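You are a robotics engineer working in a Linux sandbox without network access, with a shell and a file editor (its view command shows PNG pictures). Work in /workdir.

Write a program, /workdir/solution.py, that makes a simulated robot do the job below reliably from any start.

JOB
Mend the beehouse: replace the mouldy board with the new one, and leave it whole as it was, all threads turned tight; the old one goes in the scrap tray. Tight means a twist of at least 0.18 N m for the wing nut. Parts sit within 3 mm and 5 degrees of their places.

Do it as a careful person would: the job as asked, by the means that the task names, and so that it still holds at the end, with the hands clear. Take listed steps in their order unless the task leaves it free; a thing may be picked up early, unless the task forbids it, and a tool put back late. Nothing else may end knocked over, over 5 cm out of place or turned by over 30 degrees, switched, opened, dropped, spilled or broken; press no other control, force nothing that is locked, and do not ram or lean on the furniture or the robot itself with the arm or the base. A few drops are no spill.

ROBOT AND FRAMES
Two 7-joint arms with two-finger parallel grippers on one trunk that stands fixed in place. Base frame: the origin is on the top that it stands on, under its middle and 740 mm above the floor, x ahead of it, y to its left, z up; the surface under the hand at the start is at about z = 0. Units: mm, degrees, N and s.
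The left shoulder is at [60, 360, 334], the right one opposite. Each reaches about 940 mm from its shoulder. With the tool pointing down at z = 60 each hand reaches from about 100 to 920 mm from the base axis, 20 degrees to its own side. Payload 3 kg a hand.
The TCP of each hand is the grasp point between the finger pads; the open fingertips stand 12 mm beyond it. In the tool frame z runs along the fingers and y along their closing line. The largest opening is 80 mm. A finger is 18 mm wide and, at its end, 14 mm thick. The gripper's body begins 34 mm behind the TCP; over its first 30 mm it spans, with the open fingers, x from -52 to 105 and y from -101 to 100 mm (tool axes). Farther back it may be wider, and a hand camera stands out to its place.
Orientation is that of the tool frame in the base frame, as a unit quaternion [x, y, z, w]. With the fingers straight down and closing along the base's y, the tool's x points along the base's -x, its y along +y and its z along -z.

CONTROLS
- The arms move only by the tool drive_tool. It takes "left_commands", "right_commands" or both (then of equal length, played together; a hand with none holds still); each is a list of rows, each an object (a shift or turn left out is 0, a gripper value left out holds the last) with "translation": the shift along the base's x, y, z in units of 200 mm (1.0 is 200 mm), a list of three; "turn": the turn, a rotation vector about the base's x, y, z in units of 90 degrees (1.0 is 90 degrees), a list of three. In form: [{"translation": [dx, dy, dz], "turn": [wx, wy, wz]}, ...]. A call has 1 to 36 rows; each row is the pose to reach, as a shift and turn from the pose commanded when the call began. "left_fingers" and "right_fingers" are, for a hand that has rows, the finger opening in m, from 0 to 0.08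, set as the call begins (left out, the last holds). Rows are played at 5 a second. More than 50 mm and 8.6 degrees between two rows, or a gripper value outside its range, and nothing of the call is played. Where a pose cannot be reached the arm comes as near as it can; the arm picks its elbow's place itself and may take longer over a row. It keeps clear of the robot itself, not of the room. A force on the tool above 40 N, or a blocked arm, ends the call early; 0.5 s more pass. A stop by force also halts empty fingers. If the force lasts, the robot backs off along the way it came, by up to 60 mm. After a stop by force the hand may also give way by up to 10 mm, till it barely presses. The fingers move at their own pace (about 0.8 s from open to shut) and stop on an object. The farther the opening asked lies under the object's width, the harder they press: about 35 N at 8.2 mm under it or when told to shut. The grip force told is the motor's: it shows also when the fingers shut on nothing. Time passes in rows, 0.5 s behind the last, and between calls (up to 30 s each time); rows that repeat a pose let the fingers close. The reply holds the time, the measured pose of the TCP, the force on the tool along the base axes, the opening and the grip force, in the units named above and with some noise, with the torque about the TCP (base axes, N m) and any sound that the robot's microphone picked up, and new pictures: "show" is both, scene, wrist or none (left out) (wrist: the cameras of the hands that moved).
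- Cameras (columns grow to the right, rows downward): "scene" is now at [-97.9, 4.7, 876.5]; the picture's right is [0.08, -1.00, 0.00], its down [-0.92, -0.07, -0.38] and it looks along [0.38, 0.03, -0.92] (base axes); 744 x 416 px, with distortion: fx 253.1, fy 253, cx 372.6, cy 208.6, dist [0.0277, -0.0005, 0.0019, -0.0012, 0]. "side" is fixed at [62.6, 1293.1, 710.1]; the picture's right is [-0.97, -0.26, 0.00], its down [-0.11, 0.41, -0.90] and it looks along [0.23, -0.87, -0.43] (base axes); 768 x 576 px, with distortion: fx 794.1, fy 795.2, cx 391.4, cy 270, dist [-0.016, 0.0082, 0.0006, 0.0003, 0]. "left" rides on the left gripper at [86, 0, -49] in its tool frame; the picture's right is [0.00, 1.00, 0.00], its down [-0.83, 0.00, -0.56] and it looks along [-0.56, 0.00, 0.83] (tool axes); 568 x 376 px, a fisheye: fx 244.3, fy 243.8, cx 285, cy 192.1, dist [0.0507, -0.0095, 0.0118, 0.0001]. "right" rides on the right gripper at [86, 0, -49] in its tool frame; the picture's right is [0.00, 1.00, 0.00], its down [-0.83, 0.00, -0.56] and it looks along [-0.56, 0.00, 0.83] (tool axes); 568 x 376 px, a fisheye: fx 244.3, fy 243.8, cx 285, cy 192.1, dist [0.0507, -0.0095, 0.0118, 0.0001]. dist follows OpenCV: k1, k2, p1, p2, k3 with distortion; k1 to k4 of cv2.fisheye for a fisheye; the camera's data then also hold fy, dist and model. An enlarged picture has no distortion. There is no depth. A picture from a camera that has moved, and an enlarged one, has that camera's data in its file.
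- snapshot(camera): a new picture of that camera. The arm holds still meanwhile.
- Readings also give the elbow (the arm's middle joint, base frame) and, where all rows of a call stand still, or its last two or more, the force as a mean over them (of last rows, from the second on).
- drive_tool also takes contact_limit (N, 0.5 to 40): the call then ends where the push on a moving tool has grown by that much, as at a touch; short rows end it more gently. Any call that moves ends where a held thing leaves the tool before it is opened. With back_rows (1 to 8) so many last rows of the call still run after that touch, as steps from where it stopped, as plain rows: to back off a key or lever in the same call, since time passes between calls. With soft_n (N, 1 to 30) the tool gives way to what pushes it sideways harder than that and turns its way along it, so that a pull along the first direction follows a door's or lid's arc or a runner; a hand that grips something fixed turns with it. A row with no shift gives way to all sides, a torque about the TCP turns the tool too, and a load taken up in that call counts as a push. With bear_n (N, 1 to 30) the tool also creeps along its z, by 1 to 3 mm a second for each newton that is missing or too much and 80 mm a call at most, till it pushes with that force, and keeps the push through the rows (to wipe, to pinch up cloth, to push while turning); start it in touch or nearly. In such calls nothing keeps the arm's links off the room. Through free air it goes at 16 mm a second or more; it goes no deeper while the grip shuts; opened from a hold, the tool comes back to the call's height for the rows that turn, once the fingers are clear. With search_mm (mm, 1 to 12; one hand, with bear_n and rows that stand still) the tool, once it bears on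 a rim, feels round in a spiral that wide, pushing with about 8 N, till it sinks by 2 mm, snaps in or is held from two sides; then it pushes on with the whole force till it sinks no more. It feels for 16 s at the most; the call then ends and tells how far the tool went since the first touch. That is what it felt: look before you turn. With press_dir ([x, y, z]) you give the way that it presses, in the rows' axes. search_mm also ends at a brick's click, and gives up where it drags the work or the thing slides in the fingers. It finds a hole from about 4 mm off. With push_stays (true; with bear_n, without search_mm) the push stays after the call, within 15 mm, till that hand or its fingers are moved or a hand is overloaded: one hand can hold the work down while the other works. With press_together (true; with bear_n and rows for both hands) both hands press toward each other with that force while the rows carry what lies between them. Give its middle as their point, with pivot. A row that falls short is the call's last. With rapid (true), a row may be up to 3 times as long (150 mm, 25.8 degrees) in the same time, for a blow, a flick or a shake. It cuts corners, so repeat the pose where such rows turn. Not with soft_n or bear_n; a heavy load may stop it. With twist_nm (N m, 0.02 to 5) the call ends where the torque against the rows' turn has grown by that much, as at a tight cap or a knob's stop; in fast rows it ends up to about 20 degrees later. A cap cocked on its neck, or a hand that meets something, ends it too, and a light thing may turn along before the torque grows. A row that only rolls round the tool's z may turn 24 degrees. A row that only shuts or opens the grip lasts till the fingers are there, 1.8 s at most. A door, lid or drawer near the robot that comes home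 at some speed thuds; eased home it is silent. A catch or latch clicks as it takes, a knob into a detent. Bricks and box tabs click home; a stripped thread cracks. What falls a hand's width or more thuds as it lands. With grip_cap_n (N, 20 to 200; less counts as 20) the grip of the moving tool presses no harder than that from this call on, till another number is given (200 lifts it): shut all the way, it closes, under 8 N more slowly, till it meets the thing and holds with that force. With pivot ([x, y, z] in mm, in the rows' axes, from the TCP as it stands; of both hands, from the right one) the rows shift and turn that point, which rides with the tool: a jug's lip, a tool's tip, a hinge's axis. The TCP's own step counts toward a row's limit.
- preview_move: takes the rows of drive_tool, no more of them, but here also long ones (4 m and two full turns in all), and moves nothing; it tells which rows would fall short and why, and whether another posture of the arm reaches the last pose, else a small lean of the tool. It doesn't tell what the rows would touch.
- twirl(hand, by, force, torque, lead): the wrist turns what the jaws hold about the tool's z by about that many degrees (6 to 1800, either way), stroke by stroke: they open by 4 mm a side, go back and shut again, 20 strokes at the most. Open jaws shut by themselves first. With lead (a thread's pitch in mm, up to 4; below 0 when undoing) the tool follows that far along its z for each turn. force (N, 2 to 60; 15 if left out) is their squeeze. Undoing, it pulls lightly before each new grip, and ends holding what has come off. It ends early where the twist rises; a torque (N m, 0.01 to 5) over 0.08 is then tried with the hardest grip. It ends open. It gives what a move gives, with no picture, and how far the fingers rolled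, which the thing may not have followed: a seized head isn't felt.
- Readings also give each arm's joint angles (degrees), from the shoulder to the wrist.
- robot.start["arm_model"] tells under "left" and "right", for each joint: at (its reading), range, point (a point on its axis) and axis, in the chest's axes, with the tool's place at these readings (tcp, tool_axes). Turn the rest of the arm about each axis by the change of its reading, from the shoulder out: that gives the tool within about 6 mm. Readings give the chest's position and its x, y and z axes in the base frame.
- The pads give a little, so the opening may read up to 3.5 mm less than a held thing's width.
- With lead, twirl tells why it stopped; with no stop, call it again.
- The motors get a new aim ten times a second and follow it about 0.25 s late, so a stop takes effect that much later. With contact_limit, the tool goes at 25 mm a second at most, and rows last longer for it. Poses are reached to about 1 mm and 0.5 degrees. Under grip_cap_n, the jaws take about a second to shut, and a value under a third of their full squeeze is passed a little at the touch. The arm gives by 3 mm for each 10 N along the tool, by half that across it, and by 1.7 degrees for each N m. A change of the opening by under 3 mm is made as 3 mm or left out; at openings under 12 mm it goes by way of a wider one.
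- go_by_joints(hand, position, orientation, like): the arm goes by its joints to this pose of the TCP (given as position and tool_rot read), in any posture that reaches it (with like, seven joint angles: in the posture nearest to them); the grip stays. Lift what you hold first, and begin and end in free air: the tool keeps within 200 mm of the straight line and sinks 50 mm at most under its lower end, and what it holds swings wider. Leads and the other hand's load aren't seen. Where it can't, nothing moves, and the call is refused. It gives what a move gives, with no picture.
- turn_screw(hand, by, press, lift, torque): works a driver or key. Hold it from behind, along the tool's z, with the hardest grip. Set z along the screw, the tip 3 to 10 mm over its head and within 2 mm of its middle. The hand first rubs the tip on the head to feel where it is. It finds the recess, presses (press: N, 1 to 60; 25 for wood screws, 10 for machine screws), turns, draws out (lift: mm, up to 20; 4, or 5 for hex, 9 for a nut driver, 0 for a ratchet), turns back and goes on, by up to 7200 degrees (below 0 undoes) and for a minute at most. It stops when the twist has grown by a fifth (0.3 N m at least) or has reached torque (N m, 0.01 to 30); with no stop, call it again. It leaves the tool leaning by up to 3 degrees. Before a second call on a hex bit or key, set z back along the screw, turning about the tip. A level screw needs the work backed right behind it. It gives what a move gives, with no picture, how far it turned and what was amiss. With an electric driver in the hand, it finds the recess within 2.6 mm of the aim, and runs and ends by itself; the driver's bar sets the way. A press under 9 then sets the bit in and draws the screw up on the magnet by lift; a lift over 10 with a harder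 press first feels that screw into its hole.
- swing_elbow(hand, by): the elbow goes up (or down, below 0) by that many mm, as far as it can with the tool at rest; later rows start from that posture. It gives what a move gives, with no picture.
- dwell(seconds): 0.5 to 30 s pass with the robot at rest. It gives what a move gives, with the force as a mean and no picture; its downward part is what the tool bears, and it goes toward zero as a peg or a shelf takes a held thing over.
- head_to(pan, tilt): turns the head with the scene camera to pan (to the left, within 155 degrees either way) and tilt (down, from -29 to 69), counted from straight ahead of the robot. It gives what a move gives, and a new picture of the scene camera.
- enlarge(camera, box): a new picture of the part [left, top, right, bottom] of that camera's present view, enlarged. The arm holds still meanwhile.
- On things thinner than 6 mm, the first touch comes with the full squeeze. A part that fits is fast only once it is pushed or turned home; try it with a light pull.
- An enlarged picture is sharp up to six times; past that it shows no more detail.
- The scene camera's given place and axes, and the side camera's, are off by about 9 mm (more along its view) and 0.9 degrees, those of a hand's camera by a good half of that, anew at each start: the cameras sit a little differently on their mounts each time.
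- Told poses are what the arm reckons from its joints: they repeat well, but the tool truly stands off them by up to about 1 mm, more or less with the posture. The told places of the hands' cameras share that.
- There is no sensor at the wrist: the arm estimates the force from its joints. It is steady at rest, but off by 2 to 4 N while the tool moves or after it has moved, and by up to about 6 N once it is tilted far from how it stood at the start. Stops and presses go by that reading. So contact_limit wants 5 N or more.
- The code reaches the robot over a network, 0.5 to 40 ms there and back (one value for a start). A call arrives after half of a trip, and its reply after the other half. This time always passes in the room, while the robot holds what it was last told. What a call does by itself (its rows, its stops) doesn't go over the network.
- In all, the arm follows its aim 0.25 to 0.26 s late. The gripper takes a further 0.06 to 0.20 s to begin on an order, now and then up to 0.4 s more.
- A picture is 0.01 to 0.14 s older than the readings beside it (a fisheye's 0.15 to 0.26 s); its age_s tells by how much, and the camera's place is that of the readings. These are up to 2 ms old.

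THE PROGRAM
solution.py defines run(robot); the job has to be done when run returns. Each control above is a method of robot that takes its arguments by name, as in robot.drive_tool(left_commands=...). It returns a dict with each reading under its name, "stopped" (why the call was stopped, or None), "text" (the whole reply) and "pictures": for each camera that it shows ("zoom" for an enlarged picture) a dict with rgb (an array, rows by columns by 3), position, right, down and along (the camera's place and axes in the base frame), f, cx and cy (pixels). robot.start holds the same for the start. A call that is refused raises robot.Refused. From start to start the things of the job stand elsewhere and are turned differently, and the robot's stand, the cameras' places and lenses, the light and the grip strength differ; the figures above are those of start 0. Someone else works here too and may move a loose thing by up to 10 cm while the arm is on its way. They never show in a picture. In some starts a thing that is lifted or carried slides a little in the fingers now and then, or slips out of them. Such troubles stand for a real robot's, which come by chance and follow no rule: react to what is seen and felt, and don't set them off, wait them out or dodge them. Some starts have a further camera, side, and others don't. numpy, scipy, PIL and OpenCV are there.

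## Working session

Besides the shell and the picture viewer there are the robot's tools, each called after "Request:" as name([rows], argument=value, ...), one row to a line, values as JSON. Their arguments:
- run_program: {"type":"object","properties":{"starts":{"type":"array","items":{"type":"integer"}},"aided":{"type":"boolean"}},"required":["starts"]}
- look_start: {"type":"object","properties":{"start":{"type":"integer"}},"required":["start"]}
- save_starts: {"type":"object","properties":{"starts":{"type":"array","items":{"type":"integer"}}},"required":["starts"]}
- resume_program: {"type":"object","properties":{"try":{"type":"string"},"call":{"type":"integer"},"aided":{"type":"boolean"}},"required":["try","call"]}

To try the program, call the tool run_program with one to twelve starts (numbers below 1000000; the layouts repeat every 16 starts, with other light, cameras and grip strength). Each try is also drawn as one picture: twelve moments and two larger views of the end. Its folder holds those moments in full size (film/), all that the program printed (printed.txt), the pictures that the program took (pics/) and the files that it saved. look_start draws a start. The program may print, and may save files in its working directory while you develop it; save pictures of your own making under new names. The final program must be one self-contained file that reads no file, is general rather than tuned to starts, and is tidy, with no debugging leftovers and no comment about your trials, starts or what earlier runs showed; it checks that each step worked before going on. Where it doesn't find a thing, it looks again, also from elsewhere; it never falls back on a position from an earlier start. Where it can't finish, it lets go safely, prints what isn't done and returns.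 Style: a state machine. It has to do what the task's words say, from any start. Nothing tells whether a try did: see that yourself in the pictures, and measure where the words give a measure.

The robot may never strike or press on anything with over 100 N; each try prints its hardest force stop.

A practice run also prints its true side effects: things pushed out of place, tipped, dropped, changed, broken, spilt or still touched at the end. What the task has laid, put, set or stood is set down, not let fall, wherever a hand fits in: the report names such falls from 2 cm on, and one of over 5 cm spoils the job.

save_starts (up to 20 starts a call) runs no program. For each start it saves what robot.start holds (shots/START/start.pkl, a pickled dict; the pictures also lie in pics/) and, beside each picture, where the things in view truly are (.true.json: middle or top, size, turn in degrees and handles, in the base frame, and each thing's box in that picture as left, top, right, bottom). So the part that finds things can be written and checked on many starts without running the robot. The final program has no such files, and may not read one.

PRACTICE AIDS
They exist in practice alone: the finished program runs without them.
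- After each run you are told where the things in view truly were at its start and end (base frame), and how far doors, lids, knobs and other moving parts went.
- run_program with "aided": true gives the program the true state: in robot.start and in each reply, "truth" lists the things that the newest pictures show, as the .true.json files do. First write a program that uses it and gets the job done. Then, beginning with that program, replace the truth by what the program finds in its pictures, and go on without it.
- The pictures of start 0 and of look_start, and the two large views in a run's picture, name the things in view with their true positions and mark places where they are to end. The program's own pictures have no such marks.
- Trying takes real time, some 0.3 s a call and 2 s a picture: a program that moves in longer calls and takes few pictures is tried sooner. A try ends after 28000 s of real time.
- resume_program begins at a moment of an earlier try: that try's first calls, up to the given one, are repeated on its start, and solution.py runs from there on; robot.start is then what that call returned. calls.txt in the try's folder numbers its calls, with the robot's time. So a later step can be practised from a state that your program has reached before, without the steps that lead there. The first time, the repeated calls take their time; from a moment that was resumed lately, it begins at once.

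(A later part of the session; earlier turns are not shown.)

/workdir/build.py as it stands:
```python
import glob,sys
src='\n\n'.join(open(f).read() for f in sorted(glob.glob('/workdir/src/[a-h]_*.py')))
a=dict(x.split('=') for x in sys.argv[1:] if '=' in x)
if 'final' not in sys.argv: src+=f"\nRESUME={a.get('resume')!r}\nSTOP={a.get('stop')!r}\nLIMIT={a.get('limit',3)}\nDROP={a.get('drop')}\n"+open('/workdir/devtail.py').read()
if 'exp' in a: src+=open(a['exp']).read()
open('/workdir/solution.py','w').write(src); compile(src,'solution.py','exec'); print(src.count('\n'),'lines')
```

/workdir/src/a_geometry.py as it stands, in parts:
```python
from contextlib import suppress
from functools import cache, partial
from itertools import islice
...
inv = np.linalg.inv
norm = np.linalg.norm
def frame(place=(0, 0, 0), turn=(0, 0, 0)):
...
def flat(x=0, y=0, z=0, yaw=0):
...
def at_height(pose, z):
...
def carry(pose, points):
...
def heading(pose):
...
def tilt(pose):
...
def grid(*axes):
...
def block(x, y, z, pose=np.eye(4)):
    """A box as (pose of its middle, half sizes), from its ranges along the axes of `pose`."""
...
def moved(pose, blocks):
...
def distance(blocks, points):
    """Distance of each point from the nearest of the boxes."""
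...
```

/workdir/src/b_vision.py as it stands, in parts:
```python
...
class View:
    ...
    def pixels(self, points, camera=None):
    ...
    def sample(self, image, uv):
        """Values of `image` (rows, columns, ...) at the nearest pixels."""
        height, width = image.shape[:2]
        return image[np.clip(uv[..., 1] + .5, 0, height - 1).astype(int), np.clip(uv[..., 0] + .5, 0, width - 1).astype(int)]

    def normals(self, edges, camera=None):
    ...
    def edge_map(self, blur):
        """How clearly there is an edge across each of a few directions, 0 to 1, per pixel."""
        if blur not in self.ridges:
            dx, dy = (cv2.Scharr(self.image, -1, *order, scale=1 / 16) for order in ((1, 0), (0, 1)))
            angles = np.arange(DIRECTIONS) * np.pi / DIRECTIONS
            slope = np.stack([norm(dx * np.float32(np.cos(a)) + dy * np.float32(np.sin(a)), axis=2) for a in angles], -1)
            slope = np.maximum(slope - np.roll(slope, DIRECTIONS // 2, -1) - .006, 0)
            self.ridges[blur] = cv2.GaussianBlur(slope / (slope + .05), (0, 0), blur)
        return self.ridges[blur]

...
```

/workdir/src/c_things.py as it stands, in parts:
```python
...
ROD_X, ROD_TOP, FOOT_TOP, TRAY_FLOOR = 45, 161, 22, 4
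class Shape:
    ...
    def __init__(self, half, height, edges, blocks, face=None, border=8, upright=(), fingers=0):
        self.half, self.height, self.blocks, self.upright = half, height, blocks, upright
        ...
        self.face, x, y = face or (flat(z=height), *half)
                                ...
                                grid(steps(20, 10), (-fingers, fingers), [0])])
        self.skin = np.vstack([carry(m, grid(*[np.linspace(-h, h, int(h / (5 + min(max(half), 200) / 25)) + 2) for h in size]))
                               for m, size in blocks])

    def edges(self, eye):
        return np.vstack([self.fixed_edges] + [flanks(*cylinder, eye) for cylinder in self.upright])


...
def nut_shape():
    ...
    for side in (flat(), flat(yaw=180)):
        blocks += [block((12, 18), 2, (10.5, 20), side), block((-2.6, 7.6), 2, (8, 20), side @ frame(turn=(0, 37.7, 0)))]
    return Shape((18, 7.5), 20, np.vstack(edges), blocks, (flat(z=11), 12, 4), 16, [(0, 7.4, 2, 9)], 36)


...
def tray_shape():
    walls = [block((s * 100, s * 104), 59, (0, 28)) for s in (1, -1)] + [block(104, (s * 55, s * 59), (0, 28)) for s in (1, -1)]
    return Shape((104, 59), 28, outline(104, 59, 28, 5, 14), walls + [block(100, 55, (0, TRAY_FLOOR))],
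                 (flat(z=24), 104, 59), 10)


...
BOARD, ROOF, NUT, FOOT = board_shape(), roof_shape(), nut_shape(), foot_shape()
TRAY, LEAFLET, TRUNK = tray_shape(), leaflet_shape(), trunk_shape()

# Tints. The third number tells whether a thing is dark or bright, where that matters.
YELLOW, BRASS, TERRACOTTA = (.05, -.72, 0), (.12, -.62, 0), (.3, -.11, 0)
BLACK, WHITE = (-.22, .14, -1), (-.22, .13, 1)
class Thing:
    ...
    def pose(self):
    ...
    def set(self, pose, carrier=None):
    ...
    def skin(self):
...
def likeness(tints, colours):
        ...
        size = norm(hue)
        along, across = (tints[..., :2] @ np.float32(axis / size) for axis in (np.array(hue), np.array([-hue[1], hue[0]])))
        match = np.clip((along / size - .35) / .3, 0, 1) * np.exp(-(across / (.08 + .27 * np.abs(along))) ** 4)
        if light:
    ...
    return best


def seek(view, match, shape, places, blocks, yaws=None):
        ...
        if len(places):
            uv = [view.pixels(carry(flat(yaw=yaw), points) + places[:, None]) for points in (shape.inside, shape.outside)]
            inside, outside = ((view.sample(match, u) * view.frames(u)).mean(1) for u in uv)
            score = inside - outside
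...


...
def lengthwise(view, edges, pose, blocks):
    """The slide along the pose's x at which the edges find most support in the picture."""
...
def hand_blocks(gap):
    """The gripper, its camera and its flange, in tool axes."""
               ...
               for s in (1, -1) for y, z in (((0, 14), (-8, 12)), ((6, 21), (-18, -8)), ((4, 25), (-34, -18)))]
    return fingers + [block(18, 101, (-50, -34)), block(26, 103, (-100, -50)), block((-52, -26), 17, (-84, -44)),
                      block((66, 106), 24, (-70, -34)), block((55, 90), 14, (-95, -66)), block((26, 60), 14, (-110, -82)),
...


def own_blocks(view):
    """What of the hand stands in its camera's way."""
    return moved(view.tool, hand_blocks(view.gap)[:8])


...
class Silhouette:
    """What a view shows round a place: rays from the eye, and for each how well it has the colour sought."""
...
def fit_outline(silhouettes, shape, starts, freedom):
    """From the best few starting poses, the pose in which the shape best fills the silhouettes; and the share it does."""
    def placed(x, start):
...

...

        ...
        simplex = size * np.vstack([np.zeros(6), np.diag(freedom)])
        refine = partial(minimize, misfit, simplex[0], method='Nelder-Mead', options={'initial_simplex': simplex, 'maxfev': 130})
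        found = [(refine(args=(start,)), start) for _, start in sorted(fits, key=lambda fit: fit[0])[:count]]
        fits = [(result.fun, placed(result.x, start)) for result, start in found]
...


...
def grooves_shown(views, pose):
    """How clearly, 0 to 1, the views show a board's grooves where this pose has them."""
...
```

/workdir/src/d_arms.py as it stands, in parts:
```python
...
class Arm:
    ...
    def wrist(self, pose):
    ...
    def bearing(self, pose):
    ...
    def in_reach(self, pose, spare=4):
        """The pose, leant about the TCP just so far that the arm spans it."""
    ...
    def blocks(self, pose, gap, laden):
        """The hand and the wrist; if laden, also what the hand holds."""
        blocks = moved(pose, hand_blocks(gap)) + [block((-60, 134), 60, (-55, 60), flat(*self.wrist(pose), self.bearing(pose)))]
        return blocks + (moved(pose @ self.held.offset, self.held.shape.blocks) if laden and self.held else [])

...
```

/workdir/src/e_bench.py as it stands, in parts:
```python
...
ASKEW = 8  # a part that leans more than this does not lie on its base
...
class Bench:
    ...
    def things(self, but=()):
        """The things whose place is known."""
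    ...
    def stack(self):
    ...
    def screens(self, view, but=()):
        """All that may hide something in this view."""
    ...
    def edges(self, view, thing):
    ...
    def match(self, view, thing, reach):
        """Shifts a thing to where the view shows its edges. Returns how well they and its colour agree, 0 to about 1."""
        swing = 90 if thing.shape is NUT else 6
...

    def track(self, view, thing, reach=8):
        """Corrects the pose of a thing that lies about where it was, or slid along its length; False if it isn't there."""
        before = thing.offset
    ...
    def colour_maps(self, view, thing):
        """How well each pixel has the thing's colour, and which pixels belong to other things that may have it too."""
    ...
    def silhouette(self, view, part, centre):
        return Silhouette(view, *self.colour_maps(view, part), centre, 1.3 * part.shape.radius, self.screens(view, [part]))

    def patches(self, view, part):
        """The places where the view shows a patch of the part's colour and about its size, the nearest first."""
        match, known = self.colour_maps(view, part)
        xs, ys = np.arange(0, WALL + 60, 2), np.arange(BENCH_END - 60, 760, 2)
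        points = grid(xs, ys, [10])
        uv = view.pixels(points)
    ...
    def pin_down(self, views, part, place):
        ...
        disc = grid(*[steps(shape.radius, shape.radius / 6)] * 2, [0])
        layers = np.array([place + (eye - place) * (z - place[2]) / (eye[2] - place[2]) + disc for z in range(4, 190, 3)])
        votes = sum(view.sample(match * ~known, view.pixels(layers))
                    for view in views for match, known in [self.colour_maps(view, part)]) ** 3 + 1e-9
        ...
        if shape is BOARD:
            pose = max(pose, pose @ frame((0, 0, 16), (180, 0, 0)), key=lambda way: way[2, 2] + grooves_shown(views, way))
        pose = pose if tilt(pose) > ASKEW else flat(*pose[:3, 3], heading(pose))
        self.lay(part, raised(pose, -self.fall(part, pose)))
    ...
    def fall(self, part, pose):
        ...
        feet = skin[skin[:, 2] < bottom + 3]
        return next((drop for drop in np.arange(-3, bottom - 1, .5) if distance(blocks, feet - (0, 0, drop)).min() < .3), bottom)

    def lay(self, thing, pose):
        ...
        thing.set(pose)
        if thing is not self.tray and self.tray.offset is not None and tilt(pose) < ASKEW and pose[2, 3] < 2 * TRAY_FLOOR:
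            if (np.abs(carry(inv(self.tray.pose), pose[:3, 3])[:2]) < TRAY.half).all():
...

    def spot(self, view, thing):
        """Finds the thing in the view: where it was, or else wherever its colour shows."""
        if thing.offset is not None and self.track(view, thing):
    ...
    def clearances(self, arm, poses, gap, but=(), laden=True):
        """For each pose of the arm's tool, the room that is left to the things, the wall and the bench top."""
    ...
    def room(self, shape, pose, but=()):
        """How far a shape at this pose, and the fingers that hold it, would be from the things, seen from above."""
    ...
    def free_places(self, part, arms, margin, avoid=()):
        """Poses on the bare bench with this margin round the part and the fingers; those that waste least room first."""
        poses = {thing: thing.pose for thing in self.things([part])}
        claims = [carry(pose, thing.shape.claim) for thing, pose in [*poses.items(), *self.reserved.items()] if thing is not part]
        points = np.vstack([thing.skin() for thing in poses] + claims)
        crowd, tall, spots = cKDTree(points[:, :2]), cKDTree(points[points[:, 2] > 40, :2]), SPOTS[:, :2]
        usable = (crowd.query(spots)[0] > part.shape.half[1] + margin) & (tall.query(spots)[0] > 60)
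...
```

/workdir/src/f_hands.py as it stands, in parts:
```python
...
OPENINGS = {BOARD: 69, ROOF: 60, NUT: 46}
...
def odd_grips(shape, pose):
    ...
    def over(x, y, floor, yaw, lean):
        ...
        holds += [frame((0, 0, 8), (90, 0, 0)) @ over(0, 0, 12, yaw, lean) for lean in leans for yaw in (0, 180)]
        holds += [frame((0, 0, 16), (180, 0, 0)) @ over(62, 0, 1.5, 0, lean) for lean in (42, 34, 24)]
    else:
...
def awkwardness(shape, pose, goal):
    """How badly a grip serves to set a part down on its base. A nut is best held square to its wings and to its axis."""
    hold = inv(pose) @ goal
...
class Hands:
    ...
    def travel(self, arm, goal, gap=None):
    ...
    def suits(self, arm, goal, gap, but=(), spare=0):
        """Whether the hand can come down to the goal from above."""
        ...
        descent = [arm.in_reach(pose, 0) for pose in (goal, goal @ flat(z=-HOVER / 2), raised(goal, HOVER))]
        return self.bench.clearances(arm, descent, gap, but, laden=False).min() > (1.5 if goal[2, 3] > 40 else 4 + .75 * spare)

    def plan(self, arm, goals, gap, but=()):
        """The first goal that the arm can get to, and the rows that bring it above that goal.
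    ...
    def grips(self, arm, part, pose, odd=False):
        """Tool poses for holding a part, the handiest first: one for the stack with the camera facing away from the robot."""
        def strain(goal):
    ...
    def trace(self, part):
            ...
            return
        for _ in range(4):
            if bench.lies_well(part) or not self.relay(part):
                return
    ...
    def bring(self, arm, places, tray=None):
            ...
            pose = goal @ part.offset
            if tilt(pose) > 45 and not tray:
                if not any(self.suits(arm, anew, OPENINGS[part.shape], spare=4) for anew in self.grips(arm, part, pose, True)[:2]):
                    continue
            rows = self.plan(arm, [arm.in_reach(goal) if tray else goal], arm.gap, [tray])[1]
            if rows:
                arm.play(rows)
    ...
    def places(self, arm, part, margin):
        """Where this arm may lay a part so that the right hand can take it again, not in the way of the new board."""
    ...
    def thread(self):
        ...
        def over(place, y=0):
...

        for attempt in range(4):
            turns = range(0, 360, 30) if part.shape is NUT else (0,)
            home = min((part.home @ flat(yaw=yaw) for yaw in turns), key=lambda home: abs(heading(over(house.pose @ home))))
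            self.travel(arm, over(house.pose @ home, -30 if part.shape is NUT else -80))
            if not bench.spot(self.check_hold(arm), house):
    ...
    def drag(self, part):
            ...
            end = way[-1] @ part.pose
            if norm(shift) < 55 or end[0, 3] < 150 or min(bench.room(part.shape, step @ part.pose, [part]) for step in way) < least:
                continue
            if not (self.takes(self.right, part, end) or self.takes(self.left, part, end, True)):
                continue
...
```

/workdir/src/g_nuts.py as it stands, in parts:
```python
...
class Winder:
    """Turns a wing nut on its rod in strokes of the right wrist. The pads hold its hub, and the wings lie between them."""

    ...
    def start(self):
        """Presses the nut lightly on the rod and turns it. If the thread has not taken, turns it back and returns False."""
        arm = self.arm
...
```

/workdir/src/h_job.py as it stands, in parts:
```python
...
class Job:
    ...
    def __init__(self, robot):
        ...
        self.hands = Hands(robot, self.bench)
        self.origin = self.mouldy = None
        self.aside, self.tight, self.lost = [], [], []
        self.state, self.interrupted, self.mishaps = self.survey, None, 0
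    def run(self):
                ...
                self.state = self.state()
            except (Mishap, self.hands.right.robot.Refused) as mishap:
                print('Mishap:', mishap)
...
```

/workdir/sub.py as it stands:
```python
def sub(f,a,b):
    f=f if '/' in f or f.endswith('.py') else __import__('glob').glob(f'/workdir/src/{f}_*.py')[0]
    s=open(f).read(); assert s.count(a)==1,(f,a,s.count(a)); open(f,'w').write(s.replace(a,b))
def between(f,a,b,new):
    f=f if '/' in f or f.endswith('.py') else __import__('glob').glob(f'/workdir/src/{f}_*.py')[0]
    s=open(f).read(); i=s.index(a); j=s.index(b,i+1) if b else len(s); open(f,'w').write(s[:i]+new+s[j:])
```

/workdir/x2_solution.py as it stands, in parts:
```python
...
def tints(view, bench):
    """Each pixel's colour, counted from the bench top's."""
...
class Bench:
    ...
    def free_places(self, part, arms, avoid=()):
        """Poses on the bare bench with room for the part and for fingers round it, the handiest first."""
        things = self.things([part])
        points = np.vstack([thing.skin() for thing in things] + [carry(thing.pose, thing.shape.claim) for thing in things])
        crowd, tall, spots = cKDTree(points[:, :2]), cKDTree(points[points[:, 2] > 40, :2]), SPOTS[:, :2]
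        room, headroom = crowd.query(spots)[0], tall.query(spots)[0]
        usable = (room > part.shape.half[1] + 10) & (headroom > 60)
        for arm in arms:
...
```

```bash
cd /workdir && cat > e.py <<'EOF'
from sub import *
sub('a', "from contextlib import suppress\n", '''"""Mends the beehouse: the mouldy board goes in the scrap tray and the new one takes its place.

The hand cameras find each thing by its colour and then fit a model of its edges. The right hand unscrews the wing
nuts, lays the roof and the upper boards aside, swaps the board, builds the house up again and tightens the nuts.
The left hand passes over what the right one cannot reach. `Job` is the state machine; when a step fails its check,
the hands are freed, whatever got away is found and laid ready again, and the step is taken anew.
"""

from contextlib import suppress
''')
sub('b', '''        height, width = image.shape[:2]
        return image[np.clip(uv[..., 1] + .5, 0, height - 1).astype(int), np.clip(uv[..., 0] + .5, 0, width - 1).astype(int)]
''', '''        rows, columns = (np.clip(uv[..., 1 - axis] + .5, 0, image.shape[axis] - 1).astype(int) for axis in (0, 1))
        return image[rows, columns]
''')
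sub('b', '''            slope = np.stack([norm(dx * np.float32(np.cos(a)) + dy * np.float32(np.sin(a)), axis=2) for a in angles], -1)
''', '''            ways = np.float32([np.cos(angles), np.sin(angles)]).T
            slope = np.stack([norm(dx * c + dy * s, axis=2) for c, s in ways], -1)
''')
between('c', "        self.skin = np.vstack([carry(m, grid(", "\n    def edges(self, eye):\n        return np.vstack([self.fixed", '''        pitch = 5 + min(max(half), 200) / 25
        self.skin = np.vstack([carry(middle, grid(*[np.linspace(-h, h, int(h / pitch) + 2) for h in size]))
                               for middle, size in blocks])
''')
sub('c', '''        blocks += [block((12, 18), 2, (10.5, 20), side), block((-2.6, 7.6), 2, (8, 20), side @ frame(turn=(0, 37.7, 0)))]
''', '''        slant = side @ frame(turn=(0, 37.7, 0))
        blocks += [block((12, 18), 2, (10.5, 20), side), block((-2.6, 7.6), 2, (8, 20), slant)]
''')
sub('c', '''    walls = [block((s * 100, s * 104), 59, (0, 28)) for s in (1, -1)] + [block(104, (s * 55, s * 59), (0, 28)) for s in (1, -1)]
''', '''    walls = [block((s * 100, s * 104), 59, (0, 28)) for s in (1, -1)]
    walls += [block(104, (s * 55, s * 59), (0, 28)) for s in (1, -1)]
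''')
sub('c', '''        along, across = (tints[..., :2] @ np.float32(axis / size) for axis in (np.array(hue), np.array([-hue[1], hue[0]])))
''', '''        along, across = (tints[..., :2] @ axis for axis in np.float32([hue, (-hue[1], hue[0])] / size))
''')
sub('c', '''            uv = [view.pixels(carry(flat(yaw=yaw), points) + places[:, None]) for points in (shape.inside, shape.outside)]
''', '''            uv = [view.pixels(carry(flat(yaw=yaw), ring) + places[:, None]) for ring in (shape.inside, shape.outside)]
''')
between('c', "    return fingers + [block(18, 101", "\n\ndef own_blocks", '''    body = [block(18, 101, (-50, -34)), block(26, 103, (-100, -50)), block((-52, -26), 17, (-84, -44))]
    camera = [block((66, 106), 24, (-70, -34)), block((55, 90), 14, (-95, -66)), block((26, 60), 14, (-110, -82))]
    return fingers + body + camera + [block(46, 46, (-170, -100))]
''')
sub('c', "From the best few starting poses, the pose in which the shape best fills the silhouettes; and the share it does.", "The pose, near one of the starts, in which the shape best fills the silhouettes; and the share that it fills.")
sub('c', '''        refine = partial(minimize, misfit, simplex[0], method='Nelder-Mead', options={'initial_simplex': simplex, 'maxfev': 130})
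''', '''        options = {'initial_simplex': simplex, 'maxfev': 130}
        refine = partial(minimize, misfit, simplex[0], method='Nelder-Mead', options=options)
''')
sub('d', '''        blocks = moved(pose, hand_blocks(gap)) + [block((-60, 134), 60, (-55, 60), flat(*self.wrist(pose), self.bearing(pose)))]
''', '''        wrist = block((-60, 134), 60, (-55, 60), flat(*self.wrist(pose), self.bearing(pose)))
        blocks = moved(pose, hand_blocks(gap)) + [wrist]
''')
sub('e', "Shifts a thing to where the view shows its edges. Returns how well they and its colour agree, 0 to about 1.", "Shifts a thing to where the view shows its edges. Returns how well edges and colour agree, 0 to 1.")
sub('e', "Corrects the pose of a thing that lies about where it was, or slid along its length; False if it isn't there.", "Corrects the pose of a thing that is about where it was, or slid lengthwise. False if it isn't there.")
sub('e', '''        return Silhouette(view, *self.colour_maps(view, part), centre, 1.3 * part.shape.radius, self.screens(view, [part]))
''', '''        match, known = self.colour_maps(view, part)
        return Silhouette(view, match, known, centre, 1.3 * part.shape.radius, self.screens(view, [part]))
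''')
sub('e', '''        layers = np.array([place + (eye - place) * (z - place[2]) / (eye[2] - place[2]) + disc for z in range(4, 190, 3)])
''', '''        ray = (eye - place) / (eye - place)[2]
        layers = np.array([place + ray * (z - place[2]) + disc for z in range(4, 190, 3)])
''')
sub('e', '''            pose = max(pose, pose @ frame((0, 0, 16), (180, 0, 0)), key=lambda way: way[2, 2] + grooves_shown(views, way))
''', '''            pose = max(pose, pose @ OVERTURNED, key=lambda way: way[2, 2] + grooves_shown(views, way))
''')
sub('f', "frame((0, 0, 16), (180, 0, 0)) @ over(62", "OVERTURNED @ over(62")
sub('c', "\n# Tints. The third", "OVERTURNED = frame((0, 0, BOARD.height), (180, 0, 0))\n\n# Tints. The third")
sub('e', '''        return next((drop for drop in np.arange(-3, bottom - 1, .5) if distance(blocks, feet - (0, 0, drop)).min() < .3), bottom)
''', '''        drops = np.arange(-3, bottom - 1, .5)
        return next((drop for drop in drops if distance(blocks, feet - (0, 0, drop)).min() < .3), bottom)
''')
between('e', "        if thing is not self.tray and self.tray.offset is not None and tilt", "\n    def spot(", '''        if thing is self.tray or self.tray.offset is None or tilt(pose) >= ASKEW or pose[2, 3] >= 2 * TRAY_FLOOR:
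            return
        if (np.abs(carry(inv(self.tray.pose), pose[:3, 3])[:2]) < TRAY.half).all():
            thing.set(at_height(pose, TRAY_FLOOR), self.tray)
''')
sub('e', "Poses on the bare bench with this margin round the part and the fingers; those that waste least room first.", "Poses on the bare bench with this margin round the part and the fingers; the least wasteful first.")
between('e', "        poses = {thing: thing.pose for thing in self.things([part])}", "        crowd, tall, spots", '''        things = self.things([part])
        taken = [(thing, thing.pose) for thing in things] + list(self.reserved.items())
        claims = [carry(pose, thing.shape.claim) for thing, pose in taken if thing is not part]
        points = np.vstack([thing.skin() for thing in things] + claims)
''')
sub('f', "How badly a grip serves to set a part down on its base. A nut is best held square to its wings and to its axis.", "How badly a grip serves to set a part on its base. A nut is best held square to its wings and its axis.")
sub('f', '''        return self.bench.clearances(arm, descent, gap, but, laden=False).min() > (1.5 if goal[2, 3] > 40 else 4 + .75 * spare)
''', '''        needed = 1.5 if goal[2, 3] > 40 else 4 + .75 * spare
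        return self.bench.clearances(arm, descent, gap, but, laden=False).min() > needed
''')
sub('f', "Tool poses for holding a part, the handiest first: one for the stack with the camera facing away from the robot.", "Tool poses for holding a part, the handiest first: for the stack, with the camera on the robot's side.")
between('f', "            if tilt(pose) > 45 and not tray:", "            rows = self.plan(arm, [arm.in_reach(goal)", '''            if tilt(pose) > 45 and not tray:
                regrips = self.grips(arm, part, pose, True)[:2]
                if not any(self.suits(arm, regrip, OPENINGS[part.shape], spare=4) for regrip in regrips):
                    continue
''')
between('f', "            turns = range(0, 360, 30) if part.shape is NUT else (0,)", "            self.travel(arm, over(house.pose @ home, -30", '''            homes = (part.home @ flat(yaw=yaw) for yaw in range(0, 360, 30 if part.shape is NUT else 360))
            home = min(homes, key=lambda way: abs(heading(over(house.pose @ way))))
''')
sub('f', "        for attempt in range(4):\n            homes", "        for _ in range(4):\n            homes")
sub('f', '''            if norm(shift) < 55 or end[0, 3] < 150 or min(bench.room(part.shape, step @ part.pose, [part]) for step in way) < least:
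                continue
''', '''            rooms = (bench.room(part.shape, step @ part.pose, [part]) for step in way)
            if norm(shift) < 55 or end[0, 3] < 150 or min(rooms) < least:
                continue
''')
sub('g', "Turns a wing nut on its rod in strokes of the right wrist. The pads hold its hub, and the wings lie between them.", "Turns a wing nut on its rod in strokes of the right wrist. The pads hold its hub, with the wings between them.")
sub('g', "Presses the nut lightly on the rod and turns it. If the thread has not taken, turns it back and returns False.", "Presses the nut lightly on the rod and turns it. If the thread does not take, turns back and says False.")
sub('h', "            except (Mishap, self.hands.right.robot.Refused) as mishap:", "            except self.failures as mishap:")
sub('h', "        self.origin = self.mouldy = None\n", "        self.failures = Mishap, robot.Refused, ValueError, cv2.error  # the last two: a picture shows too little\n        self.origin = self.mouldy = None\n")
EOF
python e.py; awk 'length>120{print FILENAME":"FNR": "$0}' src/*.py; python build.py final; timeout 500 python t44.py 2>&1 | tail -8
```

```text
1827 lines
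22 [ 0.24 -0.29 -1.05  0.23 -0.27 -0.71]  | house 1 [0.97] 0.8 | leaflet 1 [1.14] 0.2 | tray 1 [1.07] (329,-288,0 y9 t0) | new 1 [1.06 0.98] 0.3
23 [ 0.23 -0.19 -0.8   0.23 -0.19 -0.61]  | house 1 [0.93] 0.2 | leaflet 1 [1.14] 1.1 | tray 1 [0.98] (321,-214,0 y16 t0) | new 1 [0.83 0.86] 0.6
24 [ 0.21 -0.22 -0.92  0.21 -0.21 -0.58]  | house 1 [1.04] 1.0 | leaflet 1 [1.15] 0.5 | tray 1 [0.97] 3.5 | new 1 [1.05 1.05] 0.7
25 [ 0.24 -0.2  -0.64  0.24 -0.21 -0.41]  | house 1 [0.95] 0.3 | leaflet 1 [1.15] 1.6 | tray 1 [0.91] (382,-299,0 y38 t0) | new 1 [0.87] 1.4
26 [ 0.14 -0.15 -0.8   0.14 -0.15 -0.6 ]  | house 1 [0.89] 1.7 | leaflet 0 [0.54]  | tray 1 [1.14] (333,-247,0 y-28 t0) | new 1 [0.96 1.  ] 3.9
28 [ 0.24 -0.2  -0.9   0.24 -0.2  -0.72]  | house 1 [0.98] 1.5 | leaflet 1 [1.13] (581,155,0 y16 t0) | tray 1 [1.09] 4.3 | new 1 [1.08] 3.9
29 [ 0.24 -0.21 -0.97  0.23 -0.25 -0.4 ]  | house 1 [0.96] 0.7 | leaflet 1 [1.15] (587,197,0 y-2 t0) | tray 1 [0.98] 3.5 | new 1 [1.1] 0.3
30 [ 0.21 -0.18 -1.01  0.19 -0.16 -0.78]  | house 1 [1.03] 1.6 | leaflet 1 [1.11] (547,167,0 y5 t0) | tray 1 [0.95] 1.9 | new 1 [1.04] 2.9
```

```bash
cd /workdir && python build.py limit=7 drop=2,0.1,0.22
```

```text
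1957 lines
```

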